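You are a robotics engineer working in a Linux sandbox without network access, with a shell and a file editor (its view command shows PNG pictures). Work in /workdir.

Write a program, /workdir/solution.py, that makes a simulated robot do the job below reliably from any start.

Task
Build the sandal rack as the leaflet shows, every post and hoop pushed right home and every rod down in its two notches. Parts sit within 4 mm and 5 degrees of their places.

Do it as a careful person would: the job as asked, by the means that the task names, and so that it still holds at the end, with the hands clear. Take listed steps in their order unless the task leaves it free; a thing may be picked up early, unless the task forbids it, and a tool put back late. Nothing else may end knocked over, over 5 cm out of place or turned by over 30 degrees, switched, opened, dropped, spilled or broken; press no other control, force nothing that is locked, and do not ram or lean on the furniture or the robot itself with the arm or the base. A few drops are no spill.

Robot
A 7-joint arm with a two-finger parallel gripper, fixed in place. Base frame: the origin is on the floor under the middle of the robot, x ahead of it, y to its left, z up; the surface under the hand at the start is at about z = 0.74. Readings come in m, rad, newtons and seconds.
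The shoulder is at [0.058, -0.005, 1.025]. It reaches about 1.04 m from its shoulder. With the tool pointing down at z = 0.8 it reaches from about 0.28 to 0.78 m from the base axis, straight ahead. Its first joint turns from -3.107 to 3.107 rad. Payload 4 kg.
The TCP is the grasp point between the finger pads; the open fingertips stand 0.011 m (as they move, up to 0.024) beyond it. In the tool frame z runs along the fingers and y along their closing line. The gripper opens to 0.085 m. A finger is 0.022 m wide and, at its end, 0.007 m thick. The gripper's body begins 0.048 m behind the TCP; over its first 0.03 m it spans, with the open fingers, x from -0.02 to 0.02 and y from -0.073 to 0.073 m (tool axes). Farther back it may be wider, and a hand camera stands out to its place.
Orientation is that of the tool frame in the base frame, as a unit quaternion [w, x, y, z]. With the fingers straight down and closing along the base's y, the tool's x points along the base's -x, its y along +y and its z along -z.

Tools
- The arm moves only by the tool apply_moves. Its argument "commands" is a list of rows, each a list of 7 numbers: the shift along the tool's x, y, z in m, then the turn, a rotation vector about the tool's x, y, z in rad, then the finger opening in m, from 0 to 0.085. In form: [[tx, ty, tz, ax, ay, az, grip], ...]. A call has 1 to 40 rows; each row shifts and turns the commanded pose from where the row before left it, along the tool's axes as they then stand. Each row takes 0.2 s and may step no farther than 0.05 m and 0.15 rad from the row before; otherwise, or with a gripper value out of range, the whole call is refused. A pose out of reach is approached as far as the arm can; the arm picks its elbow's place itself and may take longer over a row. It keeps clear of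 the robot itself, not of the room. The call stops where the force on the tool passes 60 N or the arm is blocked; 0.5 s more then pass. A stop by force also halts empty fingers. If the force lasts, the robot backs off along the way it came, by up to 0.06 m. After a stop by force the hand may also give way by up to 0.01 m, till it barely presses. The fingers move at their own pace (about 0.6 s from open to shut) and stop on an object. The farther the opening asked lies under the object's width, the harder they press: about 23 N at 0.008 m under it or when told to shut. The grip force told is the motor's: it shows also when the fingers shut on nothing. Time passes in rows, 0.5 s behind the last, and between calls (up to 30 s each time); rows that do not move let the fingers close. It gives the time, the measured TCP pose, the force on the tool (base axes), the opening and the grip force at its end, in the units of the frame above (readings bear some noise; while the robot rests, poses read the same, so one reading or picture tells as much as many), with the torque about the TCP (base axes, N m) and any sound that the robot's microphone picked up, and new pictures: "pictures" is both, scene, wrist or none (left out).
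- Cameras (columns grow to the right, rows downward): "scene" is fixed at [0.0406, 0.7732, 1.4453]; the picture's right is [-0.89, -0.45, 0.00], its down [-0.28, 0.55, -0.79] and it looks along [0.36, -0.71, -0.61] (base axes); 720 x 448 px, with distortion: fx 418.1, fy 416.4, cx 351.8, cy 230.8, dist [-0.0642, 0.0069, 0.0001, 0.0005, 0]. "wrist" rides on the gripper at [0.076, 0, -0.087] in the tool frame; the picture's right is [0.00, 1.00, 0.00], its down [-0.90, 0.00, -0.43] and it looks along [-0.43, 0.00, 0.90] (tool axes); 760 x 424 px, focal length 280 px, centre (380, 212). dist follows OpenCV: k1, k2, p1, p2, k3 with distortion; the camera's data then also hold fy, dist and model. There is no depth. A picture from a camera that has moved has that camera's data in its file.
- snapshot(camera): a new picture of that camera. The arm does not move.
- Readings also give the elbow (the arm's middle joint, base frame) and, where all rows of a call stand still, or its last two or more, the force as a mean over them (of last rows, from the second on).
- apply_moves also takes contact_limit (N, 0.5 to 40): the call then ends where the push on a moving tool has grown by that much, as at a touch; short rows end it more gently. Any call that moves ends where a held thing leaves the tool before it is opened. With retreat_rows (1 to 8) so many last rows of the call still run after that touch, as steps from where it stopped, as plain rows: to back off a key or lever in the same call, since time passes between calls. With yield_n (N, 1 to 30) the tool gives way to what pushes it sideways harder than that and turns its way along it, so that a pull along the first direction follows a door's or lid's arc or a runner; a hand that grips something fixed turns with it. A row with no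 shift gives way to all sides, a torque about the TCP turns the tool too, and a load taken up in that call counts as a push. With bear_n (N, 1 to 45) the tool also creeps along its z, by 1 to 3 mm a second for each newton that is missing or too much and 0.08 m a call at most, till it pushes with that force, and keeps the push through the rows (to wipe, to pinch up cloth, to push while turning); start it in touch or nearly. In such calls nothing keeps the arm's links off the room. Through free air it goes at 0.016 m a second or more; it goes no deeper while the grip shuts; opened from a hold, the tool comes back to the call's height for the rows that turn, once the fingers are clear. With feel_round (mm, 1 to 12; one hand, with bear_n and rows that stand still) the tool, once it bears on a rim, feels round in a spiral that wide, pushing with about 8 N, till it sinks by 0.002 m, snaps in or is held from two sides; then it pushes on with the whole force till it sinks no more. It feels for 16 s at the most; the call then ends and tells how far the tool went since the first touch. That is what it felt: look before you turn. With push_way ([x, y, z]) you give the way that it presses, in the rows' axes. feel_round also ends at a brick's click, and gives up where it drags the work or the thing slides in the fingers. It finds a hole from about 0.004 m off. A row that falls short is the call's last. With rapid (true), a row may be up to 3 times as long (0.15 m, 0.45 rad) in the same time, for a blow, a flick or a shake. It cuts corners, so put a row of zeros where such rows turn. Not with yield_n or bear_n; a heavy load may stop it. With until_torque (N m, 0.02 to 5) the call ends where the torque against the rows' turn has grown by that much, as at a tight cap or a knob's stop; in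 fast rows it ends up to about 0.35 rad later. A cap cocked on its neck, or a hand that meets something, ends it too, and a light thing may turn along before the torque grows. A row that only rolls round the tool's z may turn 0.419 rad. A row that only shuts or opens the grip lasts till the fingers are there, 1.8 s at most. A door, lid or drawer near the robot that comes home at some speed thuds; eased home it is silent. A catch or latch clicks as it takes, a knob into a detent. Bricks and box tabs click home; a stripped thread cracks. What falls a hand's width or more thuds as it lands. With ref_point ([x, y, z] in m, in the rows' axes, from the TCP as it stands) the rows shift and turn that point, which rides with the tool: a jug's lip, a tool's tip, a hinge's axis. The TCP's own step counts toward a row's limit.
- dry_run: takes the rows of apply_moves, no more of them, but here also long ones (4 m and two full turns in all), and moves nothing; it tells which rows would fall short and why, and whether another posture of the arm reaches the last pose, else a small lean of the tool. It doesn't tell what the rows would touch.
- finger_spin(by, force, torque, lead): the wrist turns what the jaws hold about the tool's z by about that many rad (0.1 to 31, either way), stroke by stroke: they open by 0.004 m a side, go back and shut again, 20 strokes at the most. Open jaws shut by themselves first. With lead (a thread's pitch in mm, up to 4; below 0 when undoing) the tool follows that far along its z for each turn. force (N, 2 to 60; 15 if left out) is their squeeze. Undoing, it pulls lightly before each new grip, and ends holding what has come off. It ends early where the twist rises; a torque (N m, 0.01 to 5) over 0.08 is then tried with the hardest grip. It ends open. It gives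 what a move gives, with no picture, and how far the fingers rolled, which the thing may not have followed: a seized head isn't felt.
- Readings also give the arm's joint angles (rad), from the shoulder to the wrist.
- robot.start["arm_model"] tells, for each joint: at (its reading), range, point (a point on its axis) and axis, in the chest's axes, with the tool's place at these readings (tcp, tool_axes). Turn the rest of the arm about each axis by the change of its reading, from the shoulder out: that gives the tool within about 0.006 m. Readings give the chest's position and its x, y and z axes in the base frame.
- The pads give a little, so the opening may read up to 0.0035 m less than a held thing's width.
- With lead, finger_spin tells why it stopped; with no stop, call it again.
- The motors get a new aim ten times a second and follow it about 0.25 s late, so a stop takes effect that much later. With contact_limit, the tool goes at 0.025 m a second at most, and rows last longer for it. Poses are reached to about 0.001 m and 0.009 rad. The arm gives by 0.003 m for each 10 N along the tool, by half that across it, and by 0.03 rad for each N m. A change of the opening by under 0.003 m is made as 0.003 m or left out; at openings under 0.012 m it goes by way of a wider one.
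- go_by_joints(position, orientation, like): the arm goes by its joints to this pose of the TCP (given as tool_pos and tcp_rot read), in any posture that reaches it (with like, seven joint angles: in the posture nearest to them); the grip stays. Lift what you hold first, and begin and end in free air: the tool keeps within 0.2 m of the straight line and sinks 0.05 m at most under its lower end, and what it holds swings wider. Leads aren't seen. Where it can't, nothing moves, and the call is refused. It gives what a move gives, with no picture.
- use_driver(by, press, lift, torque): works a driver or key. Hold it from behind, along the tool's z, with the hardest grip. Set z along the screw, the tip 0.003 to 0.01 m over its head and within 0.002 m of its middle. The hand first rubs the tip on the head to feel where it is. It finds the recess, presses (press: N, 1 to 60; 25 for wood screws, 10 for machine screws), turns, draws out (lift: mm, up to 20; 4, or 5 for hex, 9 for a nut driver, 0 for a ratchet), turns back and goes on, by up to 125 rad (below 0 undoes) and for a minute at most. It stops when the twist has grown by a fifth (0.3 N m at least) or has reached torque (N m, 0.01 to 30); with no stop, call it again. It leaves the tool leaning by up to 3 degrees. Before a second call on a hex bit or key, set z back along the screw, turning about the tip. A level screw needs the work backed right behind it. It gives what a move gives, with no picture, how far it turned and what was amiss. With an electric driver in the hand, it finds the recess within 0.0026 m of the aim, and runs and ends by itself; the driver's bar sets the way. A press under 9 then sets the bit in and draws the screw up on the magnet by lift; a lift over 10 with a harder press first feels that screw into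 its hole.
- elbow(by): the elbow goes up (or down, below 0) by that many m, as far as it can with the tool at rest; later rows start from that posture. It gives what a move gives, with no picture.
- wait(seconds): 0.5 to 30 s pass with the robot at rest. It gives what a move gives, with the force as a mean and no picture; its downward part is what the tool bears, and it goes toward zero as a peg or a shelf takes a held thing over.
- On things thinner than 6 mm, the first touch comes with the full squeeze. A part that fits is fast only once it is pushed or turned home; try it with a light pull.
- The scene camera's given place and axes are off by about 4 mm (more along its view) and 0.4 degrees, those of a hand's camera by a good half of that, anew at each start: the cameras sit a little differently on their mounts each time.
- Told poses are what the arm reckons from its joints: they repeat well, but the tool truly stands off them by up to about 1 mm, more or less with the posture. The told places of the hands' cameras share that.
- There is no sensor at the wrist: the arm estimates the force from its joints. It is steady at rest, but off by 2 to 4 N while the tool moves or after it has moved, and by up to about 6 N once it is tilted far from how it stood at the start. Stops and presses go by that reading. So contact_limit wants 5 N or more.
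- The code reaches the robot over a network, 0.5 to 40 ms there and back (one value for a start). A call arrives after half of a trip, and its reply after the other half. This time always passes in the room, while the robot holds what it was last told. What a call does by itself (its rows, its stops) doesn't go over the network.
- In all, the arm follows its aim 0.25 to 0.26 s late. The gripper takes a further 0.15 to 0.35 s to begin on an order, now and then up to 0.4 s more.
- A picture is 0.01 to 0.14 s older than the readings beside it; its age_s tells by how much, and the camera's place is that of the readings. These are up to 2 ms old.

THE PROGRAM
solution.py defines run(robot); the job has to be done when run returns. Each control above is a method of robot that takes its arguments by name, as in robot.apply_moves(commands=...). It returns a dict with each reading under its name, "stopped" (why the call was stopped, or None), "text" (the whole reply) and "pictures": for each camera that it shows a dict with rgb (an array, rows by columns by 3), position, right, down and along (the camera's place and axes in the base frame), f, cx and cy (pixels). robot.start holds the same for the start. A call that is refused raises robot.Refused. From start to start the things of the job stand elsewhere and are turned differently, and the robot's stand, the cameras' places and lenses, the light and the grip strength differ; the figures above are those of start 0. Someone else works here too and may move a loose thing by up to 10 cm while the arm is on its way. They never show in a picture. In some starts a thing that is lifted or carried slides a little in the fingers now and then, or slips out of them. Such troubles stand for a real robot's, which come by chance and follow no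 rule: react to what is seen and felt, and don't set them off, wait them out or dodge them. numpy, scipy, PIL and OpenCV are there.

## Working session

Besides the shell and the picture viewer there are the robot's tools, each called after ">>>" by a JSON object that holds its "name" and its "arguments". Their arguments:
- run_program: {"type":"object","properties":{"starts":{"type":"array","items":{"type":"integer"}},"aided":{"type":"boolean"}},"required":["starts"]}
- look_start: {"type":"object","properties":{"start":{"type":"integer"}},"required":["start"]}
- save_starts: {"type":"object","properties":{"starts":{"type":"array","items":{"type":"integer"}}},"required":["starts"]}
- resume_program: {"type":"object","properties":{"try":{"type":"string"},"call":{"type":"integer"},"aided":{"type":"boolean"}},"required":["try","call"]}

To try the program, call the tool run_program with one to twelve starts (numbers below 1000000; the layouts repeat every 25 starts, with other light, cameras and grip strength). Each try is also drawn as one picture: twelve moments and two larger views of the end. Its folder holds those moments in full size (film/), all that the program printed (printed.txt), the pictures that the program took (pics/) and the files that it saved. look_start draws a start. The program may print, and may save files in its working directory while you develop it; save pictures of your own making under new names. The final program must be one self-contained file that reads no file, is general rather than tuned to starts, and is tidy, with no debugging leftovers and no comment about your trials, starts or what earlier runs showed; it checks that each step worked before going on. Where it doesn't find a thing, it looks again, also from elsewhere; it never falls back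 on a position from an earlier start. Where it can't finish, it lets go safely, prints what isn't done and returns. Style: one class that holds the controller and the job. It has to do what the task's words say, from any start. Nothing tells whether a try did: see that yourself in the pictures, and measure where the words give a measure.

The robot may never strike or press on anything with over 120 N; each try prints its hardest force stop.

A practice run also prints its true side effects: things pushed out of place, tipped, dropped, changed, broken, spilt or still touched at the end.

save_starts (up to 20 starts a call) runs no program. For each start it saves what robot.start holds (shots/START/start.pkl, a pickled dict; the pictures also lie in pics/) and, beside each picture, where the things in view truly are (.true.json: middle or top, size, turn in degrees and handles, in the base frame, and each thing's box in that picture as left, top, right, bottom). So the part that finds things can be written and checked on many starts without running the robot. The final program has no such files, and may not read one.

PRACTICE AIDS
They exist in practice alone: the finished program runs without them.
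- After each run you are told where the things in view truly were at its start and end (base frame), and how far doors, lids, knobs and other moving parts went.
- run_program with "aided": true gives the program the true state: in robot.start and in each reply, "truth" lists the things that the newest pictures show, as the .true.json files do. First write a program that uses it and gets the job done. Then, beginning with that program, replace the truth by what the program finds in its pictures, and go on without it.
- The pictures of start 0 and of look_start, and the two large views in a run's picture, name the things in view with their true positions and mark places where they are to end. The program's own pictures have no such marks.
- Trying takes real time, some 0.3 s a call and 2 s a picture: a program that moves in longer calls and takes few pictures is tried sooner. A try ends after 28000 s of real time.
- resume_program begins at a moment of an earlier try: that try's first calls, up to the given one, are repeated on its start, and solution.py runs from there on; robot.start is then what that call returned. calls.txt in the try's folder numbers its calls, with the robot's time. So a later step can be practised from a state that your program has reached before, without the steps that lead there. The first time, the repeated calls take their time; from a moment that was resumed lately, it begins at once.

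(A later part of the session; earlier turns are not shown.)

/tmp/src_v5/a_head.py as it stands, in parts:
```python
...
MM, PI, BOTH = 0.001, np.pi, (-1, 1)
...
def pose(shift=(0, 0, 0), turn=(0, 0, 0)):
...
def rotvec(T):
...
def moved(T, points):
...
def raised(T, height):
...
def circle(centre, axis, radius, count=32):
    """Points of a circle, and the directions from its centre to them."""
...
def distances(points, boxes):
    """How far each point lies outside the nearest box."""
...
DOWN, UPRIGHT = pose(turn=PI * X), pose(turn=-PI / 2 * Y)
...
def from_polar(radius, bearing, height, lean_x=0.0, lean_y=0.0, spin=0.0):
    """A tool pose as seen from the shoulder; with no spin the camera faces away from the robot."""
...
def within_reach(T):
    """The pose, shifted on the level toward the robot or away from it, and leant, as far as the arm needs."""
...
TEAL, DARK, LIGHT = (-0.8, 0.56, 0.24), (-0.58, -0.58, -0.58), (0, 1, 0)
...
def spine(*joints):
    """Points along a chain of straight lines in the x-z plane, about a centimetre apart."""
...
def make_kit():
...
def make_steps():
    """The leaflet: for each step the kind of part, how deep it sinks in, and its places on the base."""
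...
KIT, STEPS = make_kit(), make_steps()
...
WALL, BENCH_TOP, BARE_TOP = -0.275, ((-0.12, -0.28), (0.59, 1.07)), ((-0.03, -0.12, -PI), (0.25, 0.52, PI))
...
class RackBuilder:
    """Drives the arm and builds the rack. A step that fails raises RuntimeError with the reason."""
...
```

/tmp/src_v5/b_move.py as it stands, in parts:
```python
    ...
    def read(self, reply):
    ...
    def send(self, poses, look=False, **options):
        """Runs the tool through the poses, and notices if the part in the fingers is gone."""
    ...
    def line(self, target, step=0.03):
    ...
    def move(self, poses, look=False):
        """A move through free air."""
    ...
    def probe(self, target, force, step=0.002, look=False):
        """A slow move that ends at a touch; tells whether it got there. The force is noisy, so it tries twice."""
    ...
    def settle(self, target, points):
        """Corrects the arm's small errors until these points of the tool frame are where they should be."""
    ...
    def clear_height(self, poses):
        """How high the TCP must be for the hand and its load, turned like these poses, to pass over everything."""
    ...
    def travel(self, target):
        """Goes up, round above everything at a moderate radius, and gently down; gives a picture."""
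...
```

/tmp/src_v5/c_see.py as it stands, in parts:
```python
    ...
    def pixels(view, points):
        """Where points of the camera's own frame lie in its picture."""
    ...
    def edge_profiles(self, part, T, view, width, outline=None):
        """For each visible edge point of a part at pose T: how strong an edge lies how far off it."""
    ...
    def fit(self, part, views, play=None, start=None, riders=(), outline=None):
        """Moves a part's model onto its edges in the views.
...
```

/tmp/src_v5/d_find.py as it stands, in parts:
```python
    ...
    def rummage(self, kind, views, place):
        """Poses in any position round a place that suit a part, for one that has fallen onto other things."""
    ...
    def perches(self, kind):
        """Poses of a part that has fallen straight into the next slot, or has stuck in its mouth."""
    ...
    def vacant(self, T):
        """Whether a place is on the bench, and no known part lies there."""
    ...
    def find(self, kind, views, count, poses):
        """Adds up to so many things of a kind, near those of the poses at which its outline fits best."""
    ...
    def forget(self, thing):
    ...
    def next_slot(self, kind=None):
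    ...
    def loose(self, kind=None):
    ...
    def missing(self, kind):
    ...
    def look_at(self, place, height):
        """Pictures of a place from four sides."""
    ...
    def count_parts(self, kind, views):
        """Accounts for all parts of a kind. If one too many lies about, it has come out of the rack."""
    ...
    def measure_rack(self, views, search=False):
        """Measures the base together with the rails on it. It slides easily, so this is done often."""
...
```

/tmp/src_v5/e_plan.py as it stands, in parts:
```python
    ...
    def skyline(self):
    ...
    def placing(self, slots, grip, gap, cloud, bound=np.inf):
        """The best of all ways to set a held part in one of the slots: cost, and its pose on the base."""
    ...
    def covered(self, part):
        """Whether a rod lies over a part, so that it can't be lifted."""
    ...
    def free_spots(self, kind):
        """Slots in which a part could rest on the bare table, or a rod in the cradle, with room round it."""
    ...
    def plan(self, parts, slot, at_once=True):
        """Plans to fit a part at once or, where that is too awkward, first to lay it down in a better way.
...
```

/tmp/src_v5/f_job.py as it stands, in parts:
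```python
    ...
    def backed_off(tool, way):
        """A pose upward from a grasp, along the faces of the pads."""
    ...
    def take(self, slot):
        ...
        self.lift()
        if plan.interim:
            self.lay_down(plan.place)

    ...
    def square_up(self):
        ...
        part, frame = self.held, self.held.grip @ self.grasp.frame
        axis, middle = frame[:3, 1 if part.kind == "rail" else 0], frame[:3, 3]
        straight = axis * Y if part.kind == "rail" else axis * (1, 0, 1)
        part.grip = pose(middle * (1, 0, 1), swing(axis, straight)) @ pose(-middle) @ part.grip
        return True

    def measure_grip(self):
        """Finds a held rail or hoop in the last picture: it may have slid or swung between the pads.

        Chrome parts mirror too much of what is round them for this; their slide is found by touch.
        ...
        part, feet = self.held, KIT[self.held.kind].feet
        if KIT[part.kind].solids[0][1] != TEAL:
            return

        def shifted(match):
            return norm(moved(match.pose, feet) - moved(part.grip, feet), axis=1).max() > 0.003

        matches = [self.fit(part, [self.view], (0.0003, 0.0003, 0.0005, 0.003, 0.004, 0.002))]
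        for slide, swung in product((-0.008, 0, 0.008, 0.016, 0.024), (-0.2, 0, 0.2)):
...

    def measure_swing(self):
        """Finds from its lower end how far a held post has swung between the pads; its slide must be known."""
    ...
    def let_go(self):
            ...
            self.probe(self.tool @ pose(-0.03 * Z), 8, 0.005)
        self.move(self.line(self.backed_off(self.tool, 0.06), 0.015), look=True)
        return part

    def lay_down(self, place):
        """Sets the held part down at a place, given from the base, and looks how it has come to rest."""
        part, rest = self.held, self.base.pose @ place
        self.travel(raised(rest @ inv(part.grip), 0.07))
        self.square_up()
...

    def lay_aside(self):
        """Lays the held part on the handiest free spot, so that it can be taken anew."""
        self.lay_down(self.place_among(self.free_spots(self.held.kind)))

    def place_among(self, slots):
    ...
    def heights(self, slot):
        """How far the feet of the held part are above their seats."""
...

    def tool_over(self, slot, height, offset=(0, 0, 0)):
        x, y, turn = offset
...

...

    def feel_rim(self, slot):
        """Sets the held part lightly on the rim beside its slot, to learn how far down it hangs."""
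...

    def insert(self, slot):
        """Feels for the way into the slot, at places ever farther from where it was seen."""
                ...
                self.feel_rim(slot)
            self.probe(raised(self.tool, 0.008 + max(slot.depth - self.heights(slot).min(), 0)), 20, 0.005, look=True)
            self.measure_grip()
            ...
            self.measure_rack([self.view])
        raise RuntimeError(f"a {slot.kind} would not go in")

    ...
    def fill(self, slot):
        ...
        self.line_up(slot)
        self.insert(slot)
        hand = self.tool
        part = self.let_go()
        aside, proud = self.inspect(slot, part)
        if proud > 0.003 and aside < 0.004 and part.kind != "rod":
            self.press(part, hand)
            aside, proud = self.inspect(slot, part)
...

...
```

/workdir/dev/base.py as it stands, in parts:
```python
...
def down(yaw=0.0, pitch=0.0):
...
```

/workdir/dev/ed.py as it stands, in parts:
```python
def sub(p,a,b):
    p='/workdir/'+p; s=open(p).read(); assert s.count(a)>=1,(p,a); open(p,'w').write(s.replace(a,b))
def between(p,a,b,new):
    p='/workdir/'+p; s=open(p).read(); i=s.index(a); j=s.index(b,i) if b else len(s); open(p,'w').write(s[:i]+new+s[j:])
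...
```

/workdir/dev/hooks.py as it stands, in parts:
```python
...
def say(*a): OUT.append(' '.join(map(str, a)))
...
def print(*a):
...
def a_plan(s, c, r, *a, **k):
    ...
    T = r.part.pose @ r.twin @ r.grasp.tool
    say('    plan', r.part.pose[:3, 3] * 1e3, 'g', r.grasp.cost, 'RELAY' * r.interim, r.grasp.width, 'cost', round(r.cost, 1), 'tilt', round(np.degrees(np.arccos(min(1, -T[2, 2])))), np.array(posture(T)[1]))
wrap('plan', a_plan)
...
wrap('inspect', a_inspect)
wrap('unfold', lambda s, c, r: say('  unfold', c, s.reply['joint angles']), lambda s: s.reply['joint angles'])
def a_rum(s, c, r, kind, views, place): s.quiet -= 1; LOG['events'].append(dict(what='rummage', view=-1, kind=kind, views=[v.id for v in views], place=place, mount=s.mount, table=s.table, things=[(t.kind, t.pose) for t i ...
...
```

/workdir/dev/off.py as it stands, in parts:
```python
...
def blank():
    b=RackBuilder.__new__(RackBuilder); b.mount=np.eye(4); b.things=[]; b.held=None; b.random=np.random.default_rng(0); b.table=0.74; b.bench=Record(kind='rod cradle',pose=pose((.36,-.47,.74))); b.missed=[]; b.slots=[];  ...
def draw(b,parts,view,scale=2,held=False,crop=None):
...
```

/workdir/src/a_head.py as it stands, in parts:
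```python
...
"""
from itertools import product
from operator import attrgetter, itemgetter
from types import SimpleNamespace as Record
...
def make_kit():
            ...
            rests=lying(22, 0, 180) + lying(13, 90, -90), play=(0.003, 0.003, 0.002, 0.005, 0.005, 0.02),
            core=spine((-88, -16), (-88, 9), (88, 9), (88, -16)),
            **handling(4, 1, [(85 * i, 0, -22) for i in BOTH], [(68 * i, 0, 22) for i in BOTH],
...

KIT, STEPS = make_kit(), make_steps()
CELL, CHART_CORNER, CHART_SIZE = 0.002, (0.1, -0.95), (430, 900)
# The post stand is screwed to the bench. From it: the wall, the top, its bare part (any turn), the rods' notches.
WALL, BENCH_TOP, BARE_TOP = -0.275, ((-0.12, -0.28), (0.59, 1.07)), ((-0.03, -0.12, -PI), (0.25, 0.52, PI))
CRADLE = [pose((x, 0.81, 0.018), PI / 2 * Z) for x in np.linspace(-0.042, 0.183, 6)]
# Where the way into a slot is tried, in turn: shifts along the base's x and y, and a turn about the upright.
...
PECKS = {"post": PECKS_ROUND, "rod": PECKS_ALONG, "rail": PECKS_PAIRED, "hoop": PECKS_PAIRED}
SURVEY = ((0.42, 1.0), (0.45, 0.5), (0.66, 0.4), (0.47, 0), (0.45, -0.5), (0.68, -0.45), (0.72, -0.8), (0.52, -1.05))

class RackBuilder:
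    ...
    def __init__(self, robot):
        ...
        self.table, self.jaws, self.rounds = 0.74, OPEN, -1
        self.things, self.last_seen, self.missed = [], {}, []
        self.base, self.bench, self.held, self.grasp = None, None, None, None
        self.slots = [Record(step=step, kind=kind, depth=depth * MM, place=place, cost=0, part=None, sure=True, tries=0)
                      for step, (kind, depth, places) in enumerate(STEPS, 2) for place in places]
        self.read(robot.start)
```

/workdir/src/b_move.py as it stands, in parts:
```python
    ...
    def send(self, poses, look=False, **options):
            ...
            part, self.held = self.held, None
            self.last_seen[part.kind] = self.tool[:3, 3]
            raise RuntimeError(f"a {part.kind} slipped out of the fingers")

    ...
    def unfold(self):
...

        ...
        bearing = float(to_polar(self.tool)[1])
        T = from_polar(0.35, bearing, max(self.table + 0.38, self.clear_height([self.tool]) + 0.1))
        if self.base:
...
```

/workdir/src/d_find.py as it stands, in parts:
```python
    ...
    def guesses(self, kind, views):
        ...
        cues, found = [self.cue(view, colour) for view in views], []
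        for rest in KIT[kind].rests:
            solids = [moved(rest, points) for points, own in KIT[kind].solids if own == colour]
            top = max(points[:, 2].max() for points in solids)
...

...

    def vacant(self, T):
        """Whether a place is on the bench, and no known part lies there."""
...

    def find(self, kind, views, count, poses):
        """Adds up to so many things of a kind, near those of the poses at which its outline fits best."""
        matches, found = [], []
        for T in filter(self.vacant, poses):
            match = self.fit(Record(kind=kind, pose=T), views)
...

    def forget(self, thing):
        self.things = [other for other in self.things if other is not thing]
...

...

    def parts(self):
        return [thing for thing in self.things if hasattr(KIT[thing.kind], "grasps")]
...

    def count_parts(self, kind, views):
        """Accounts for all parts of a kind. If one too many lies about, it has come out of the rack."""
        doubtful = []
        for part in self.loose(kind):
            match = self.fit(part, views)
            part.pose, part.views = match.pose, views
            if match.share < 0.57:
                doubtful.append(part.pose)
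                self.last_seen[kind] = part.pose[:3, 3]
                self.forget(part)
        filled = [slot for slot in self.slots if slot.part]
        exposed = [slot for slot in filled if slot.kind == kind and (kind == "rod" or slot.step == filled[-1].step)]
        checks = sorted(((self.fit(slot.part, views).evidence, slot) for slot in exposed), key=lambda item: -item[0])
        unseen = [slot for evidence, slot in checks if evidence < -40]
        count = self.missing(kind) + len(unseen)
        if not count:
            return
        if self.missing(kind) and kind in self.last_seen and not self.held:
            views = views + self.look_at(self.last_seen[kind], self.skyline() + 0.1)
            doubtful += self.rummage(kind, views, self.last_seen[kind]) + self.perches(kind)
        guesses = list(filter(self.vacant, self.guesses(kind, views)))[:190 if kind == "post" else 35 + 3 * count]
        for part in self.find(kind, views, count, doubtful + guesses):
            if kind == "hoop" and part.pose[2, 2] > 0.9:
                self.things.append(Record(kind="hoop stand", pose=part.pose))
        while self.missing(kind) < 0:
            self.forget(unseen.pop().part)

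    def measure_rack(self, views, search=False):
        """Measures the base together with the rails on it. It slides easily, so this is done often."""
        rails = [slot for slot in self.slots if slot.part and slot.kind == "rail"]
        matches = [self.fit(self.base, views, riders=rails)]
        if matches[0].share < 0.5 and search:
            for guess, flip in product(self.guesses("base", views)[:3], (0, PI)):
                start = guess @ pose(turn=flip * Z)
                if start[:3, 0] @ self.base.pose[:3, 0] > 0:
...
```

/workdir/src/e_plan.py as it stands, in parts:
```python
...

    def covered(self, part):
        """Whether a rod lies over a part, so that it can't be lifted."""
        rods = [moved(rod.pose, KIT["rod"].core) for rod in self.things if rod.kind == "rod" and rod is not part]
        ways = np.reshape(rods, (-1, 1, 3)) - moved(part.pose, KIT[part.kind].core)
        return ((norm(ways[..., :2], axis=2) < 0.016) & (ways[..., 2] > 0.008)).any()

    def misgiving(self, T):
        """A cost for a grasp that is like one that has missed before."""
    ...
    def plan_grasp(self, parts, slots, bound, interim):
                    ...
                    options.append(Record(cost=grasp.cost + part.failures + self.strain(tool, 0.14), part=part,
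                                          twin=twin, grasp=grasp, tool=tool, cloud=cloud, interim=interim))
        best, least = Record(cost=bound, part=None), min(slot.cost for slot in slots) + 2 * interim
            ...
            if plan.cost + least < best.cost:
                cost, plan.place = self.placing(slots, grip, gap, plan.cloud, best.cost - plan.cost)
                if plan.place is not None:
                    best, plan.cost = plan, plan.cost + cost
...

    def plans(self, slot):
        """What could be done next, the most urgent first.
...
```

```bash
cd /workdir/dev; grep -n " 0.0 0$" ../runs/022_start5/trace.txt | head; n=$(grep -n "would not go in" ../runs/022_start5/trace.txt | cut -d: -f1); sed -n "$n,+14p" ../runs/022_start5/trace.txt | cut -c1-150;  sed -n "243,290p" ../runs/022_start8/trace.txt | cut -c1-130
```

```text
376:    fit 172 post [129, 130, 131] [0.0, 0.0, 0.0, -0.0, -0.0, -0.0] 0.0 0
377:    fit 173 post [129, 130, 131] [0.0, 0.0, 0.0, 0.0, -0.0, 0.0] 0.0 0
389:    fit 179 post [138] [0.0, 0.0, 0.0, 0.0, 0.0, -0.0] 0.0 0
446:    fit 203 rail [161, 162, 163] [0.0, 0.0, 0.0, 0.0, 0.0, -0.0] 0.0 0
476:    fit 218 rail [178, 179, 180] [0.0, 0.0, 0.0, 0.0, 0.0, -0.0] 0.0 0
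494:    fit 230 rail [191, 192, 193] [0.0, 0.0, 0.0, 0.0, 0.0, 0.0] 0.0 0
808:    fit 336 hoop [339, 340, 341] [0.0, 0.0, 0.0, 0.0, 0.0, -0.0] 0.0 0
874:    fit 364 hoop [379, 380, 381] [0.0, 0.0, 0.0, 0.0, 0.0, 0.0] 0.0 0
PRINT Setback: a hoop would not go in.
    fit 312 base [311, 312, 313] [-0.5, -0.8, 0.0, 0.0, 0.0, 2.3] 0.68 1438
    fit 313 hoop [311, 312, 313] [0.1, -0.1, 0.1, -3.3, -1.3, -0.4] 0.89 1113
    fit 314 rod [311, 312, 313] [-3.0, 3.4, -0.2, -1.2, 5.1, -16.5] 0.55 61
    fit 315 rod [311, 312, 313] [-1.0, 2.6, -1.2, -0.3, 1.4, -8.5] 0.62 91
    fit 316 rod [311, 312, 313] [0.1, 1.2, -2.3, 0.8, -3.3, -0.4] 0.44 49
    fit 317 rod [311, 312, 313] [-1.8, 3.6, -1.7, 1.0, -4.2, -19.9] 0.73 129
    fit 318 rod [311, 312, 313] [-0.6, 4.1, -1.3, 1.1, -4.9, -21.7] 0.74 108
    fit 319 rod [311, 312, 313] [0.4, 4.6, -1.1, 0.4, -1.5, -23.2] 0.72 88
    probe 601 10 left [-0.1  1.9  0.1] z 890.8 F [1.4, -0.3, -0.3]  gap 0.0157
    probe 602 6 left [ 0.8 -0.7 -0.1] z 850.6 F [1.0, -0.3, 1.3]  gap 0.0157
    settle 3 [[0.1, 0.2, -0.3], [0.4, 0.5, -0.4]]
    probe 606 5 left [ 0.4 -1.   8.2] z 813.6 F [1.2, -0.5, 2.5] stop gap 0.0157
    probe 614 10 left [-0.4  0.4 -0.4] z 1119.0 F [2.0, -1.0, 0.9]  gap 0.036
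    fit 320 hoop [317, 318, 320] [-1.3, -0.7, 1.1, -2.2, 2.9, 0.9] 0.95 868
    fit 121 base [101, 102, 103] [0.3, 0.7, 0.0, 0.0, 0.0, -0.2] 0.77 1797
    fit 122 hoop [101, 102, 103] [0.2, 0.1, 0.9, -3.1, 0.8, -3.3] 0.91 907
    fit 123 hoop [101, 102, 103] [-0.1, -0.3, 0.8, -1.5, -7.0, -1.5] 0.91 884
    fit 124 rail [101, 102, 103] [-0.3, -0.4, 0.1, -2.0, -0.0, 0.2] 0.93 681
    fit 125 rail [101, 102, 103] [0.1, -0.4, 0.1, -3.4, 0.3, -0.1] 0.93 1027
    fit 126 rail [101, 102, 103] [-0.2, 0.4, -0.1, -0.2, 0.9, -0.8] 0.8 564
    fit 127 rail [101, 102, 103] [0.3, -0.2, 0.0, 0.4, -6.7, -0.3] 0.82 491
    fit 128 rod [101, 102, 103] [0.5, -0.3, -0.0, 1.2, 0.0, 0.0] 0.92 249
    fit 129 rod [101, 102, 103] [0.2, -0.2, -0.5, 2.6, -0.2, -0.2] 0.92 457
    fit 130 rod [101, 102, 103] [0.7, 0.1, 0.8, -3.8, 0.0, 1.4] 0.91 306
    fit 131 rod [101, 102, 103] [0.5, 0.2, 0.1, -2.0, -0.0, -0.8] 0.94 445
    fit 132 rod [101, 102, 103] [0.4, -0.2, 0.5, -1.4, -0.0, -0.4] 0.9 353
  find rod 1 [[498, -118, 829, 0.72, 521.0]] views 96
    fit 133 post [101, 102, 103] [-0.8, -0.7, -0.3, -12.2, 13.8, 0.1] 0.83 114
    fit 134 post [101, 102, 103] [0.1, 0.1, 0.3, 8.9, 3.0, 0.1] 0.74 84
    fit 135 post [101, 102, 103] [-0.4, -0.9, 0.5, -14.3, 7.6, 0.1] 0.82 106
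    fit 136 post [101, 102, 103] [0.1, 0.6, 1.8, 7.1, -0.9, 0.0] 0.72 75
SLOT 6 rod call 183 view 108 t 625.3
    plan [ 498.1 -117.5  828.9] g 0.2  0.012 cost 1.1 tilt 13 [-0.3  0.8  1.7]
    probe 185 10 left [0.8 0.5 0.1] z 912.9 F [0.2, -0.1, -0.8]  gap 0.0317
    fit 137 rod [108] [0.2, 0.0, -0.4, 2.2, 0.3, 0.9] 0.82 113
    fit 138 rod [107, 108, 108] [0.2, 0.0, 0.1, 0.3, 0.1, 0.3] 0.74 717
    probe 186 8 left [ 0.  -0.7 -0.1] z 842.8 F [-1.6, 1.2, 1.0]  gap 0.0317
    fit 139 rod [109] [0.3, -0.2, -0.4, -0.7, 0.4, 0.9] 0.77 127
    probe 188 30 left [ 1.1 -0.2 -0.3] z 882.6 F [0.5, 1.1, -1.8]  gap 0.0117
    fit 140 rod [110] [0.0, -0.1, -0.0, -8.6, 0.0, 0.0] 0.84 148
    probe 190 10 left [ 0.2 -0.2 -0.2] z 952.9 F [-0.7, 1.7, -1.0]  gap 0.0117
    fit 141 base [111] [-3.2, -0.8, 0.0, 0.0, 0.0, -3.0] 0.04 -467
PRINT Setback: the base is not where it was.
  unfold [-0.29, 0.634, 0.431, 1.332, -0.414, 1.381, -0.754] [-0.344, 0.08, 0.098, 1.536, -0.012, 1.524, 0.016]
    fit 142 base [117, 118, 119] [-6.0, -3.1, 0.0, 0.0, 0.0, -18.1] 0.09 -1303
    fit 143 base [117, 118, 119] [-1.1, 4.1, -0.0, 0.0, 0.0, -25.8] 0.51 503
    fit 144 base [117, 118, 119] [0.0, -0.0, -0.0, 0.0, 0.0, 0.0] 0.5 494
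    fit 145 base [117, 118, 119] [-6.1, 3.3, -0.0, 0.0, 0.0, -55.2] 0.05 -2177
    fit 146 base [117, 118, 119] [1.9, -0.5, -0.0, 0.0, 0.0, -2.4] 0.06 -2174
    fit 147 base [117, 118, 119] [7.3, -0.9, 0.0, 0.0, 0.0, -8.9] 0.05 -2776
    fit 148 base [117, 118, 119] [0.3, -0.6, 0.0, 0.0, 0.0, -0.1] 0.05 -2766
    fit 149 hoop [117, 118, 119] [0.0, -0.4, 0.5, -4.4, -11.2, -0.8] 0.84 696
    fit 150 hoop [117, 118, 119] [-0.0, -0.5, 0.5, -1.6, -6.1, -1.0] 0.76 524
    fit 151 rail [117, 118, 119] [-0.1, 0.0, 0.5, 0.7, -3.8, 0.5] 0.79 658
    fit 152 rail [117, 118, 119] [-0.1, -0.0, 0.6, -0.2, -4.8, 0.8] 0.84 1039
    fit 153 rail [117, 118, 119] [0.0, 0.0, 0.5, 0.8, 0.4, -5.1] 0.73 507
    fit 154 rail [117, 118, 119] [3.8, -7.6, -3.4, 0.2, 1.0, -32.7] 0.27 -126
  find rail 1 [] views 112
    fit 155 rod [117, 118, 119] [0.1, 0.0, -0.6, -3.0, 0.0, 1.6] 0.65 80
    fit 156 rod [117, 118, 119] [0.1, -0.3, 0.4, -2.1, 0.1, 1.3] 0.82 332
    fit 157 rod [117, 118, 119] [-0.1, 0.1, -1.1, -1.7, -0.0, -0.9] 0.69 124
    fit 158 rod [117, 118, 119] [0.0, -0.4, -0.2, -3.7, 0.0, 0.9] 0.83 260
```

```bash
cd /workdir/dev; python3 - <<'E'
from lg import *
L=load('022_start5')
for n in (172,203,336,364):
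    b,p,V,F=state(L,n); print(n,p.pose[:3,3],[(t.kind,t.pose[:3,3].round(2).tolist()) for t in b.things if norm(t.pose[:2,3]-p.pose[:2,3])<0.1])
    print([ (len(e.place),e.hidden) if e else None for v in V for e in [b.edge_profiles(p,p.pose,v,3)]])
E
python3 lg.py 022_start5 v334 v335 v336 v337 v338 v339 v340 v341 c=4 s=0.5
```

```text
172 [ 0.28 -0.15  0.93] [('post', [0.28, -0.15, 0.81]), ('rail', [0.26, -0.06, 0.87])]
[None, None, None, None, (11, np.int64(30)), None, None, None]
203 [ 0.26 -0.06  0.99] [('post', [0.28, -0.15, 0.81]), ('post', [0.25, 0.02, 0.81]), ('rail', [0.26, -0.06, 0.87]), ('post', [0.28, -0.15, 0.93]), ('post', [0.25, 0.02, 0.93])]
[None, None, None, None, None, None, None, None]
336 [ 0.26 -0.06  1.06] [('post', [0.28, -0.15, 0.81]), ('post', [0.25, 0.02, 0.81]), ('rail', [0.26, -0.06, 0.87]), ('post', [0.28, -0.15, 0.93]), ('post', [0.25, 0.02, 0.93]), ('rail', [0.26, -0.06, 0.99])]
[None, None, None, None, None, None, None, None]
364 [ 0.26 -0.06  1.06] [('post', [0.28, -0.15, 0.81]), ('post', [0.25, 0.02, 0.81]), ('rail', [0.26, -0.06, 0.87]), ('post', [0.28, -0.15, 0.93]), ('post', [0.25, 0.02, 0.93]), ('rail', [0.26, -0.06, 0.99])]
[None, None, None, None, None, None, None, None]
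```

View /workdir/pics/a.png

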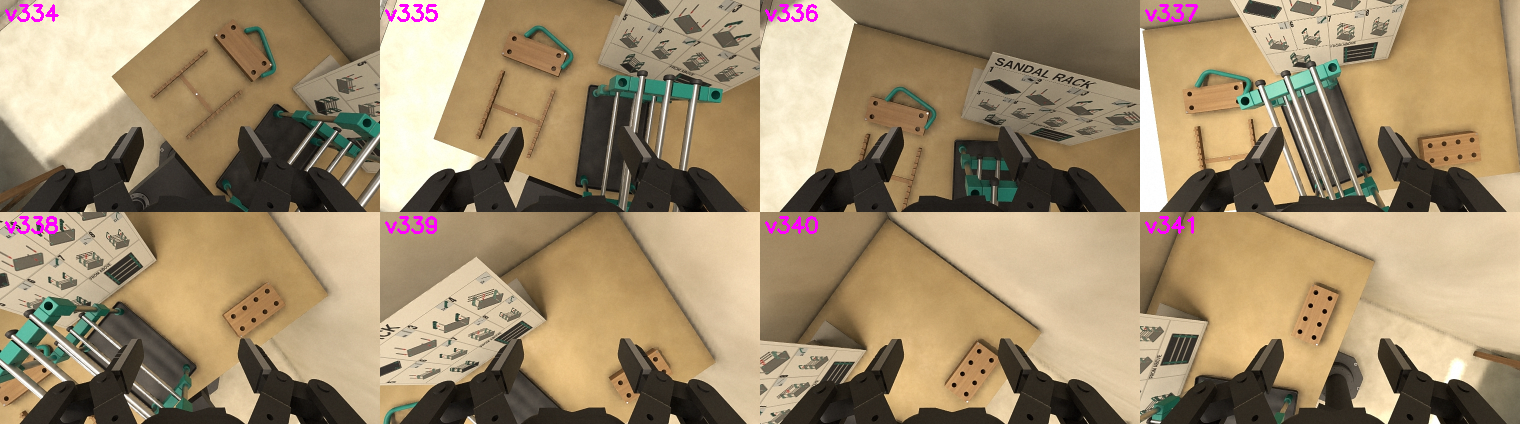

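```bash
cd /workdir/dev; cat > tt.py <<'E'
from ed import *
sub(A,"from itertools import product\n","from contextlib import suppress\nfrom itertools import product\n")
sub(A,"core=spine((-88, -16), (-88, 9), (88, 9), (88, -16))","core=spine((-88, -14), (-88, 5), (88, 5), (88, -14))")
sub(A,"((-0.12, -0.28), (0.59, 1.07))","((-0.135, -0.28), (0.59, 1.07))")
sub(A,"self.things, self.last_seen, self.missed = [], {}, []","self.things, self.missed, self.lost_at = [], [], {kind: [] for kind in KIT}")
between(A,"        self.slots = [Record(","        self.read(robot.start)",'''        self.slots = [Record(step=step, kind=kind, depth=depth * MM, place=place, sway=0 * X, cost=0, part=None,
                             sure=True, tries=0)
                      for step, (kind, depth, places) in enumerate(STEPS, 2) for place in places]
''')
sub(B,"self.last_seen[part.kind] = self.tool[:3, 3]","self.lost_at[part.kind].append(self.tool[:3, 3])")
between(B,"        T = from_polar(0.35, bearing",None,'''        T = within_reach(from_polar(0.35, bearing, max(self.table + 0.38, self.clear_height([self.tool]) + 0.1)))
        if self.base:
            self.send(self.line(T))
        orientation = np.roll(Rotation.from_matrix(T[:3, :3]).as_quat(), 1)
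        with suppress(self.robot.Refused):
            self.read(self.robot.go_by_joints(position=T[:3, 3].tolist(), orientation=orientation.tolist(),
                                              like=[bearing, 0.1, 0, 1.5, 0, 1.5, 0]))
''')
sub(D,"        for rest in KIT[kind].rests:\n            solids","        for rest in KIT[kind].rests + [ON_STAND] * (kind == \"post\"):\n            solids")
sub(A,"CRADLE = [","ON_STAND = raised(UPRIGHT, 0.09)\nCRADLE = [")
between(D,"    def vacant(self, T):","    def find(self",'''    def possible(self, kind, T):
        """Whether a thing could be at a pose: on the bench, resting on something, and not where a known part is."""
        def gap(points, things):
            return min([distances(moved(inv(t.pose), points), KIT[t.kind].boxes).min() for t in things] + [1])

        if not self.bench:
            return True
        middle, points = [T[:3, 3]], moved(T, KIT[kind].skin)
        on_bench = not distances(moved(inv(self.bench.pose), middle)[:, :2], np.array([BENCH_TOP]))[0]
        borne = points[:, 2].min() < self.table + 0.025 or gap(points, self.things) < 0.015
        return on_bench and borne and gap(middle, self.parts()) > 0.007

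''')
between(D,"        matches, found = [], []\n        for T in filter","    def forget",'''        rough = [self.fit(Record(kind=kind, pose=T), views) for T in poses if self.possible(kind, T)]
        matches, found = [self.fit(Record(kind=kind, pose=m.pose), views) for m in rough if m.share > 0.3], []
        for match in sorted(matches, key=lambda m: -m.share):
            seen = match.share > KIT[kind].enough and match.hits > 80
            if len(found) < count and seen and self.possible(kind, match.pose):
                found.append(Record(kind=kind, pose=match.pose, views=views, failures=0))
                self.things.append(found[-1])
        return found

''')
sub(D,"    def parts(self):",'''    def top_tier(self):
        """The filled slots from the highest rails up."""
        filled = [slot for slot in self.slots if slot.part]
        rails = max((slot.step for slot in filled if slot.kind == "rail"), default=0)
        return [slot for slot in filled if slot.step >= rails]

    def parts(self):''')
between(D,"    def count_parts(","    def measure_rack",'''    def count_parts(self, kind, views):
        """Accounts for all parts of a kind, and searches where parts of that kind were lost, each time elsewhere.

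        Fitted chrome parts are hard to see: one counts as gone only if one too many lies about.
        """
        gone, unseen, places = [], [], self.lost_at[kind]
        for part in self.loose(kind):
            match = self.fit(part, views)
            part.pose, part.views = match.pose, views
            gone += [part] * (match.share < 0.57)
        fitted = [slot.part for slot in (self.slots if kind == "rod" else self.top_tier()) if slot.kind == kind]
        checks = [(self.fit(part, views), part) for part in filter(None, fitted)]
        for match, part in sorted(checks, key=lambda check: -check[0].evidence):
            if match.evidence < -40:
                (gone if kind in PLASTIC and match.share < 0.35 else unseen).append(part)
        poses = [part.pose for part in gone]
        for part in gone:
            places.append(part.pose[:3, 3])
            self.forget(part)
        count = self.missing(kind) + len(unseen)
        if not count:
            return
        if self.missing(kind) and places and not self.held:
            places.insert(0, places.pop())
            views = views + self.look_at(places[0], self.skyline() + 0.1)
            poses += self.rummage(kind, views, places[0]) + self.perches(kind)
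        guesses = [T for T in self.guesses(kind, views) if self.possible(kind, T)]
        for part in self.find(kind, views, count, poses + guesses[:240 if kind == "post" else 35 + 3 * count]):
            if kind == "hoop" and part.pose[2, 2] > 0.9 and not places:
                self.things.append(Record(kind="hoop stand", pose=part.pose))
        while self.missing(kind) < 0:
            self.forget(unseen.pop())

''')
sub(D,"gone += [part] * (match.share < 0.57)","if match.share < 0.57:\n                gone.append(part)")
sub(A,"KIT, STEPS = make_kit(), make_steps()","KIT, STEPS, PLASTIC = make_kit(), make_steps(), (\"rail\", \"hoop\")")
between(E,"    def covered(","    def misgiving",'''    def covered(self, part):
        """Whether a rod or a rail lies over a part, so that it can't be lifted."""
        bars = [moved(t.pose, KIT[t.kind].core) for t in self.things if t.kind in ("rod", "rail") and t is not part]
        ways = np.vstack(bars + [0 * Z])[:, None] - moved(part.pose, KIT[part.kind].core)
        return ((norm(ways[..., :2], axis=2) < 0.016) & (ways[..., 2] > 0.008)).any()

''')
sub(E,"twin=twin, grasp=grasp, tool=tool, cloud=cloud, interim=interim))","twin=twin, grasp=grasp, tool=tool, cloud=cloud, spots=interim and slots))")
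sub(E,"""cost, plan.place = self.placing(slots, grip, gap, plan.cloud, best.cost - plan.cost)
                if plan.place is not None:""","""cost, place = self.placing(slots, grip, gap, plan.cloud, best.cost - plan.cost)
                if place is not None:""")
between(E,"    def plans(self, slot):",None,'''    def plans_to_free(self, part, slot):
        """Plans to take the uppermost parts off the rack, if the rack is what keeps the hand from a part."""
        fitted, everything = [other.part for other in self.slots], self.things
        self.things = [thing for thing in everything if all(thing is not other for other in fitted)]
        would_help, self.things = self.plan([part], slot), everything
        layers = ([other for other in self.top_tier() if other.kind == kind] for kind in ("hoop", "rod", "post", "rail"))
        uppermost = next(filter(None, layers), []) if would_help else []
        for other in sorted(uppermost, key=lambda other: norm((other.part.pose - part.pose)[:2, 3])):
            yield self.plan([other.part], other, at_once=False)

    def plans(self, slot):
        """What could be done next, the most urgent first.

        What has fallen into the rack comes out. Then goes what lies close to the rack, before that grows higher.
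        """
        def within(margin, part):
            return (abs((inv(self.base.pose) @ part.pose)[:2, 3]) - margin < (0.19, 0.115)).all()

        for part in self.loose():
            if within(0, part) and part.failures < 6:
                own = self.next_slot(part.kind)
                yield self.plan([part], own, at_once=own is slot)
                yield from self.plans_to_free(part, own)
        parts = self.loose(slot.kind)
        yield self.plan([part for part in parts if within(0.07, part) and part.failures < 2], slot)
        yield self.plan(parts, slot)
        for part in parts:
            yield from self.plans_to_free(part, slot)
''')
sub(F,"""        if plan.interim:
            self.lay_down(plan.place)""","""        if plan.spots:
            self.lay_down(plan.spots)""")
between(F,"        axis, middle = frame[:3, 1 if","        part.grip = pose(middle",'''        axis, middle = frame[:3, 0], frame[:3, 3]
        straight = axis * (1, 0, 1)
        if part.kind == "rail":
            axis = frame[:3, abs(frame[1, :3]).argmax()]
            straight = axis * Y
''')
sub(F,'''    def measure_grip(self):
        """Finds a held rail or hoop in the last picture: it may have slid or swung between the pads.
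''','''    def measure_grip(self, least=0.003):
        """Finds whether a held rail or hoop has slid or swung between the pads by at least so much.
''')
sub(F,"if KIT[part.kind].solids[0][1] != TEAL:","if part.kind not in PLASTIC:")
sub(F,"axis=1).max() > 0.003\n\n        matches","axis=1).max() > least\n\n        matches")
sub(F,"        self.move(self.line(self.backed_off(self.tool, 0.06), 0.015), look=True)\n        return part","        self.probe(self.backed_off(self.tool, 0.06), 20, 0.015, look=True)\n        return part")
sub(F,'''    def lay_down(self, place):
        """Sets the held part down at a place, given from the base, and looks how it has come to rest."""
        part, rest = self.held, self.base.pose @ place
''','''    def lay_down(self, spots):
        """Sets the held part down on the handiest of the spots, and looks how it has come to rest."""
        part, rest = self.held, self.base.pose @ self.place_among(spots)
''')
sub(F,'''        """Lays the held part on the handiest free spot, so that it can be taken anew."""
        self.lay_down(self.place_among(self.free_spots(self.held.kind)))''','''        self.lay_down(self.free_spots(self.held.kind))''')
between(F,"    def tool_over(","    def feel_rim",'''    def tool_over(self, slot, height, offset=0 * X):
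        x, y, turn = slot.sway + offset
        return self.base.pose @ pose((x, y, height)) @ slot.place @ pose(turn=turn * Z) @ inv(self.held.grip)

    def line_up(self, slot, least=0.003):
        """Brings the held part over its slot; measures both from where it hides little, and on the way down."""
        slot.place, views = self.place_among([slot]), []
        above = self.tool_over(slot, slot.depth + 0.045)
        for outlook in OUTLOOKS[slot.kind]:
            views.append(self.travel(pose(above[:3, :3] @ outlook * (1, 1, 0)) @ above))
            self.measure_grip(least)
        self.measure_rack(views)
        self.move(self.line(self.tool_over(slot, slot.depth + 0.04), 0.015))
        self.probe(self.tool_over(slot, slot.depth + 0.012), 6, 0.004, look=True)
        self.measure_rack(views + [self.view])
        if slot.kind == "hoop":
            self.measure_sway(slot, views)

    def measure_sway(self, slot, views):
        """The top rails have some play along the rods: finds how far the one under a hoop's slot is off."""
        rails = [other.part for other in self.top_tier() if other.kind == "rail"]
        rail = min(rails, key=lambda rail: norm((rail.pose - self.tool)[:3, 3]))
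        match = self.fit(rail, views, (0.001, 0.002, 0.001, 0.003, 0.003, 0.01))
        shift = (inv(self.base.pose) @ (match.pose - rail.pose))[:2, 3]
        slot.sway = np.r_[shift, rotvec(inv(rail.pose) @ match.pose)[2]] * (match.share > 0.5)

    def peck(self, slot, offset):
        """One try at the way in; tells whether the part went in and came to a stop on its seat."""
        entry = 0.008 if slot.kind == "hoop" else 0.004
        self.settle(self.tool_over(slot, slot.depth + 0.003, offset), moved(self.held.grip, KIT[slot.kind].feet))
        self.probe(raised(self.tool, -0.003 - 2 * entry), 5)
        if self.heights(slot).max() > slot.depth - entry:
            return False
        seat = raised(self.tool, -self.heights(slot).mean())
        self.probe(raised(seat, -0.008), 6 if slot.kind == "rod" else 12, 0.003, look=slot.kind in PLASTIC)
        borne = self.stopped or self.tool[2, 3] > seat[2, 3] - 0.0055
        self.measure_grip()
        return borne and self.heights(slot).max() < 0.35 * slot.depth

''')
between(F,"            self.probe(raised(self.tool, 0.008 + max(","        raise RuntimeError(f\"a {slot.kind} would not go in",'''            clear = raised(self.tool, 0.008 + max(slot.depth - self.heights(slot).min(), 0))
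            if slot.kind in PLASTIC:
                self.probe(raised(clear, 0.012), 20, 0.005)
                self.line_up(slot, least=0)
            else:
                self.probe(clear, 20, 0.005, look=True)
                self.measure_swing()
                self.measure_rack([self.view])
''')
sub(F,"""        self.insert(slot)
        hand = self.tool
""","""        self.insert(slot)
        if slot.sway.any():
            upright = self.tool_over(slot, 0, -slot.sway) @ inv(self.tool_over(slot, 0))
            self.probe(raised(upright @ self.tool, 0.002), 8)
        hand = self.tool
""")
sub(A,"SURVEY = (",'''# From where a held part's slot is looked at, along the tool's axes.
OUTLOOKS = {"post": [0 * X], "rod": [0.09 * X], **dict.fromkeys(PLASTIC, (0.07 * Y, -0.07 * Y))}
SURVEY = (''')
sub(H,"'RELAY' * r.interim","'RELAY' * bool(r.spots)")
sub(H,"wrap('unfold'","wrap('measure_sway', lambda s, c, r, slot, views: say('  sway', slot.sway * 1e3))\nwrap('unfold'")
E
python3 tt.py; grep -n "last_seen\|vacant\|interim\|plan.place" ../src/*.py *.py | grep -v "^t[0-9]\|^tt\|^v1" | cut -c1-160; sed -i 's/b.last_seen={}/b.lost_at={k:[] for k in KIT}/' off.py; cat t31.py t9.py
```

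```text
../src/e_plan.py:64:    def plan_grasp(self, parts, slots, bound, interim):
../src/e_plan.py:70:                if interim or not grasp.rough:
../src/e_plan.py:73:                                          twin=twin, grasp=grasp, tool=tool, cloud=cloud, spots=interim and slots))
../src/e_plan.py:74:        best, least = Record(cost=bound, part=None), min(slot.cost for slot in slots) + 2 * interim
off.py:13:    b=RackBuilder.__new__(RackBuilder); b.mount=np.eye(4); b.things=[]; b.held=None; b.random=np.random.default_rng(0); b.table=0.74; b.bench=Record(k
"""random fallen parts on the table with the rack built so far: is there a plan?"""
from t9 import *
kind,upto=sys.argv[2],int(sys.argv[3])
for st in (2,7,13,20,11):
    b=layout(st); play(b,upto); slot=b.slots[upto]; part=b.loose(kind)[0]; out=[]
    for k in range(7):
        others=KDTree(b.obstacles(but=part)[:,:2])
        while 1:
            T=pose((*from_polar(rng.uniform(.28,.8),rng.uniform(-1.1,1),0)[:2,3],.739),rng.uniform(-PI,PI)*Z)@KIT[kind].rests[-1]
            if T[0,3]>.27 and others.query(moved(T,KIT[kind].core)[:,:2])[0].min()>.012: break
        part.pose=T; t=time.time(); p=b.plan([part],slot)
        out.append((f'{p.cost:.0f}'+('L' if (p.place[2,2 if kind!="post" else 0])**2<.5 else '') if p else f'NONE{T[:2,3]}')+f'({time.time()-t:.0f}s)')
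    print(st,*out,flush=True)
from off import *
rng=np.random.default_rng(int(sys.argv[1]) if len(sys.argv)>1 else 0)
def layout(st):
    TT={}
    for c in('scene','wrist'):
        for t in json.load(open(f'/workdir/shots/{st}/pics/000_{c}.true.json'))['things']: TT[(t['name'],tuple(t['centre']))]=t
    b=blank(); b.things=[Record(kind=k,pose=T,failures=0) for k,T in (truepose(t) for t in TT.values() if t['name'] in('rack base','short post','side rail','shelf rod','end hoop'))]
    b.base=[t for t in b.things if t.kind=='base'][0]
    s=np.max([t.pose[:2,3] for t in b.things if t.kind=='post'],0)-(.027,.075)
    b.bench=Record(kind='rod cradle',pose=pose((*s,.74))); b.things+=[Record(kind='post stand',pose=pose((*s,.74),PI/2*Z)),b.bench]
    b.slots=[Record(step=step,kind=kind,depth=depth*MM,place=place,cost=0,part=None) for step,(kind,depth,places) in enumerate(STEPS,2) for place in places]
    extra=dict(rod=[pose((.225,.80,.009),PI/2*Z)]+CRADLE[::-1][1:],hoop=[pose((.275+d,.82,.076),PI/2*Z) for d in(0,.05)],rail=[pose((.15,.02,.022),PI/2*Z),pose((.15,-.1,.022),PI/2*Z)],post=[])
    b.things=[t for t in b.things if t.kind!='post']; extra['post']=[pose(turn=PI/2*Z)@pose(MM*c)@KIT['post'].rests[0] for c in STAND_HOLES]
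    for k in extra: b.things+=[Record(kind=k,failures=0,pose=b.bench.pose@T) for T in extra[k][:max(0,b.missing(k))]]
    return b
def play(b,upto=20):
    out=[]
    for it in range(50):
        slot=next((s for s in b.slots[:upto] if not s.part),None)
        if not slot: return out
        p=next(filter(None,b.plans(slot)),None)
        if not p: return out+[f'FAIL {slot.kind} {[q.pose[:3,3] for q in b.loose(slot.kind)]}']
        part=p.part; T=p.tool; D=b.base.pose@p.place; b.forget(part); b.things.append(part)
        if p.interim: out.append(f'RELAY {part.kind}[g{p.grasp.cost:.1f} {p.cost:.1f} r{to_polar(part.pose)[0]:.2f} tilt{np.degrees(np.arccos(-T[2,2])):.0f} ->{D[:2,3]}]'); part.failures=0
        else:
            slot.part=part
            if p.cost>6: out.append(f'{slot.kind}[g{p.grasp.cost:.1f} {p.cost:.1f} tilt{np.degrees(np.arccos(-T[2,2])):.0f}]')
        part.pose=D
    return out+['FAIL loop']
if __name__=='__main__':
  for st in range(25):
    b=layout(st)
    if len(sys.argv)>1:
        r=max((t for t in b.things if t.kind=='rail'),key=lambda t:norm(t.pose[:2,3])); r.pose=pose(0.08*unit(r.pose[:3,3]*(1,1,0)))@r.pose@pose(turn=rng.normal()*.3*Z)
    t0=time.time(); out=play(b); print(st,f'{time.time()-t0:.0f}s',*out,flush=True)
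```

```bash
cd /workdir/dev; python3 - <<'E'
from ed import *
sub('dev/t9.py',"D=b.base.pose@p.place; b.forget(part);","D=b.base.pose@b.placing(p.spots or [slot],inv(p.grasp.tool),p.grasp.opening,p.cloud)[1]; b.forget(part);")
sub('dev/t9.py',"p.interim","p.spots")
sub('dev/t31.py',"+('L' if (p.place[2,2 if kind!=\"post\" else 0])**2<.5 else '')","")
E
cat > t36.py <<'E'
"""replay the search for a lost part: t36.py RUN k (k-th rummage event) firstview"""
from lg import *
L=load(sys.argv[1]); E=[e for e in L['events'] if e['what']=='rummage'][int(sys.argv[2])]; v0=int(sys.argv[3])
b=blank(); b.mount=E['mount']; b.table=E['table']; b.things=[Record(kind=k,pose=T) for k,T in E['things']]; b.bench=[t for t in b.things if t.kind=='rod cradle'][0]; kind=E['kind']
V=[view(L,i) for i in range(v0,v0+12)]; t=time.time(); print(kind,E['place'])
R=b.rummage(kind,V,E['place']); G=[T for T in b.guesses(kind,V) if b.possible(kind,T)]; print(len(G),time.time()-t)
out=[]
for i,T in enumerate(R+G[:240]):
    m=b.fit(Record(kind=kind,pose=T),V)
    if m.share>.3: m=b.fit(Record(kind=kind,pose=m.pose),V); out.append((round(m.share,2),int(m.hits),i-12,(m.pose[:3,3]*1e3).round().tolist(),round(m.pose[2,0],2),bool(b.possible(kind,m.pose))))
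for o in sorted(out)[::-1][:6]: print(*o)
print(time.time()-t)
E
grep "find post" ../runs/022_start2/trace.txt ../runs/022_start9/trace.txt | cut -c1-130; (python3 t36.py 022_start2 0 109 > /tmp/a1 & python3 t36.py 022_start9 2 173 > /tmp/a2; wait; cat /tmp/a1 /tmp/a2); python3 t9.py | cut -c1-150
```

```text
../runs/022_start2/trace.txt:  find post 8 [[436, -394, 806, 0.91, 248.0], [437, -444, 806, 0.86, 201.0], [437, -495, 806, 0.81, 1
../runs/022_start2/trace.txt:  find post 1 [[305, -378, 748, 0.65, 96.0]] views 38
../runs/022_start2/trace.txt:  find post 2 [[364, -317, 749, 0.67, 145.0], [717, -247, 957, 0.63, 38.0]] views 109
../runs/022_start2/trace.txt:  find post 1 [] views 123
../runs/022_start2/trace.txt:  find post 1 [] views 158
../runs/022_start2/trace.txt:  find post 1 [] views 170
../runs/022_start2/trace.txt:  find post 1 [] views 182
../runs/022_start2/trace.txt:  find post 1 [] views 194
../runs/022_start2/trace.txt:  find post 1 [] views 206
../runs/022_start2/trace.txt:  find post 1 [] views 218
../runs/022_start9/trace.txt:  find post 8 [[282, -445, 806, 0.9, 138.0], [336, -445, 806, 0.85, 141.0], [282, -595, 805, 0.82, 77
../runs/022_start9/trace.txt:  find post 1 [[563, -73, 751, 0.78, 287.0]] views 31
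../runs/022_start9/trace.txt:  find post 1 [[416, -133, 754, 0.66, 121.0]] views 46
../runs/022_start9/trace.txt:  find post 1 [[462, 38, 805, 0.91, 524.0]] views 80
../runs/022_start9/trace.txt:  find post 1 [[717, -344, 988, 0.62, 45.0]] views 173
../runs/022_start9/trace.txt:  find post 1 [] views 193
../runs/022_start9/trace.txt:  find post 1 [] views 205
../runs/022_start9/trace.txt:  find post 1 [] views 217
../runs/022_start9/trace.txt:  find post 1 [] views 229
../runs/022_start9/trace.txt:  find post 1 [] views 241
../runs/022_start9/trace.txt:  find post 1 [] views 253
post [ 0.36 -0.44  1.02]
172 13.73264193534851
0.66 267 14 [364.0, -317.0, 749.0] 0.01 True
0.62 236 30 [288.0, -379.0, 749.0] 0.0 True
0.6 161 55 [322.0, -378.0, 748.0] -0.0 True
0.58 73 88 [559.0, -507.0, 749.0] 0.01 True
0.56 210 142 [356.0, 44.0, 828.0] 1.0 True
0.54 158 -12 [465.0, -178.0, 885.0] -0.0 False
71.96587777137756
post [0.46 0.04 1.02]
191 11.819259881973267
0.82 437 63 [271.0, -580.0, 830.0] 1.0 True
0.56 72 23 [528.0, -564.0, 748.0] 0.01 True
0.52 72 -7 [481.0, -8.0, 880.0] 0.01 False
0.49 68 -5 [480.0, -23.0, 874.0] -0.22 False
0.49 67 -8 [480.0, -14.0, 878.0] 0.0 False
0.48 153 -10 [534.0, -22.0, 879.0] -0.01 False
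72.8256106376648
0 15s RELAY rail[g3.0 9.4 r0.83 tilt30 ->[ 0.52 -0.52]] RELAY rod[g7.8 11.4 r0.59 tilt0 ->[0.45 0.29]]
1 15s RELAY rail[g3.0 8.5 r0.81 tilt30 ->[ 0.44 -0.4 ]] RELAY rod[g7.8 11.7 r0.58 tilt0 ->[0.31 0.34]]
2 13s rail[g2.6 7.1 tilt36] RELAY rod[g7.8 11.5 r0.66 tilt0 ->[0.37 0.34]]
3 13s RELAY rod[g7.8 11.5 r0.66 tilt0 ->[0.41 0.34]]
4 13s RELAY rod[g7.8 11.3 r0.65 tilt0 ->[0.36 0.39]]
5 15s RELAY rail[g3.0 8.4 r0.81 tilt30 ->[ 0.48 -0.29]] RELAY rod[g7.8 11.2 r0.58 tilt0 ->[0.4  0.34]]
6 14s RELAY rod[g7.8 11.6 r0.62 tilt0 ->[0.32 0.34]]
7 14s RELAY rail[g3.0 8.4 r0.82 tilt30 ->[ 0.53 -0.35]] RELAY rod[g7.8 11.2 r0.65 tilt0 ->[0.36 0.39]]
8 15s RELAY rail[g3.0 8.8 r0.82 tilt30 ->[ 0.54 -0.47]] RELAY rod[g7.8 11.4 r0.58 tilt0 ->[0.4  0.34]]
9 14s RELAY rail[g3.0 9.1 r0.79 tilt30 ->[ 0.44 -0.45]] RELAY rod[g7.8 11.7 r0.55 tilt0 ->[0.31 0.29]]
10 13s RELAY rod[g7.8 12.1 r0.66 tilt0 ->[0.55 0.34]]
11 15s RELAY rail[g3.2 9.5 r0.87 tilt32 ->[ 0.53 -0.52]] RELAY rod[g7.8 12.4 r0.53 tilt0 ->[0.45 0.24]]
12 13s rail[g0.8 6.7 tilt48] RELAY rod[g7.8 11.3 r0.62 tilt0 ->[0.41 0.34]]
13 15s RELAY rail[g3.4 10.5 r0.90 tilt38 ->[ 0.53 -0.47]] RELAY rod[g7.8 11.6 r0.62 tilt0 ->[0.32 0.34]]
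14 13s RELAY rod[g7.8 11.4 r0.62 tilt0 ->[0.41 0.34]]
15 15s RELAY rail[g2.7 7.3 r0.78 tilt19 ->[ 0.56 -0.43]] RELAY rod[g7.8 11.6 r0.62 tilt0 ->[0.32 0.34]]
16 8s
17 13s RELAY rod[g7.8 11.7 r0.55 tilt0 ->[0.31 0.29]]
18 12s RELAY rod[g7.8 11.4 r0.68 tilt0 ->[0.32 0.44]]
19 14s rail[g4.6 8.7 tilt36] RELAY rod[g7.8 11.7 r0.55 tilt0 ->[0.31 0.29]]
20 13s RELAY rod[g7.8 12.6 r0.65 tilt0 ->[0.32 0.39]]
21 13s RELAY rod[g7.8 12.4 r0.55 tilt0 ->[0.45 0.29]]
22 13s RELAY rod[g7.8 11.5 r0.58 tilt0 ->[0.31 0.34]]
23 8s rail[g0.8 6.6 tilt48]
24 12s RELAY rod[g7.8 11.7 r0.65 tilt0 ->[0.32 0.39]]
```

```bash
cd /workdir/dev; python3 - <<'E'
from t9 import *
for st in range(0,25,3):
    b=layout(st)
    for t in json.load(open(f'/workdir/shots/{st}/pics/000_scene.true.json'))['things']:
        if t['name'] not in('rack base','short post','side rail','shelf rod','end hoop'): print(st,b.bench.pose[:2,3],{k:v for k,v in t.items() if k!='box'})
E
```

```text
(no output)
```

View /workdir/shots/5/pics/000_scene.png

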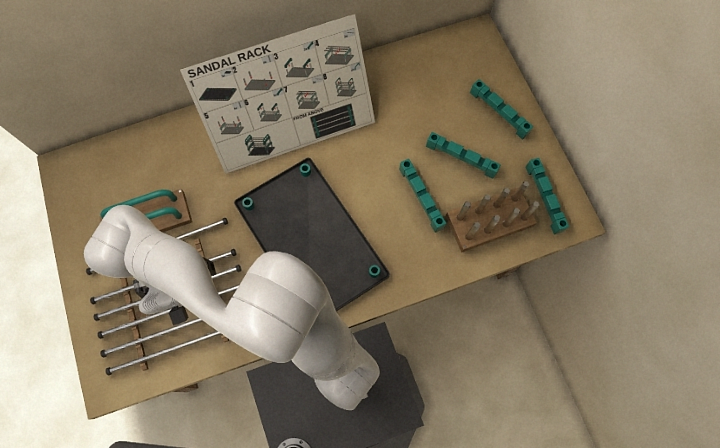

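```bash
cd /workdir/dev; python3 - <<'E'
from lg import *
ims=[]
for run in ('022_start5','022_start2','022_start9','022_start20'):
    L=load(run); F=L['fits'][5]; bench=[T for k,T,_ in F['things'] if k=='rod cradle'][0]; print(run,bench[:3,3])
    for i in (2,3):
        v=view(L,i); im=np.clip(v.image[:,:,::-1],0,255).astype(np.uint8).copy(); cam=v.told@F['mount']
        def px(p): return tuple(RackBuilder.pixels(v,moved(inv(cam)@bench,np.array(p)*MM)).round().astype(int).tolist())
        for y in range(100,800,100):
            for z in (0,100,200,300):
                p=px((380+z*.25,y,z)); 
                if abs(p[0])<2000 and abs(p[1])<2000: cv2.circle(im,p,2,(0,0,255),-1); cv2.putText(im,f'{y//100},{z//100}',p,0,.4,(255,0,0),1)
        ims.append(im)
mont(ims,'/workdir/pics/a.png',2)
E
```

```text
022_start5 [ 0.31 -0.47  0.74]
022_start2 [ 0.41 -0.47  0.74]
022_start9 [ 0.31 -0.52  0.74]
022_start20 [ 0.36 -0.42  0.74]
```

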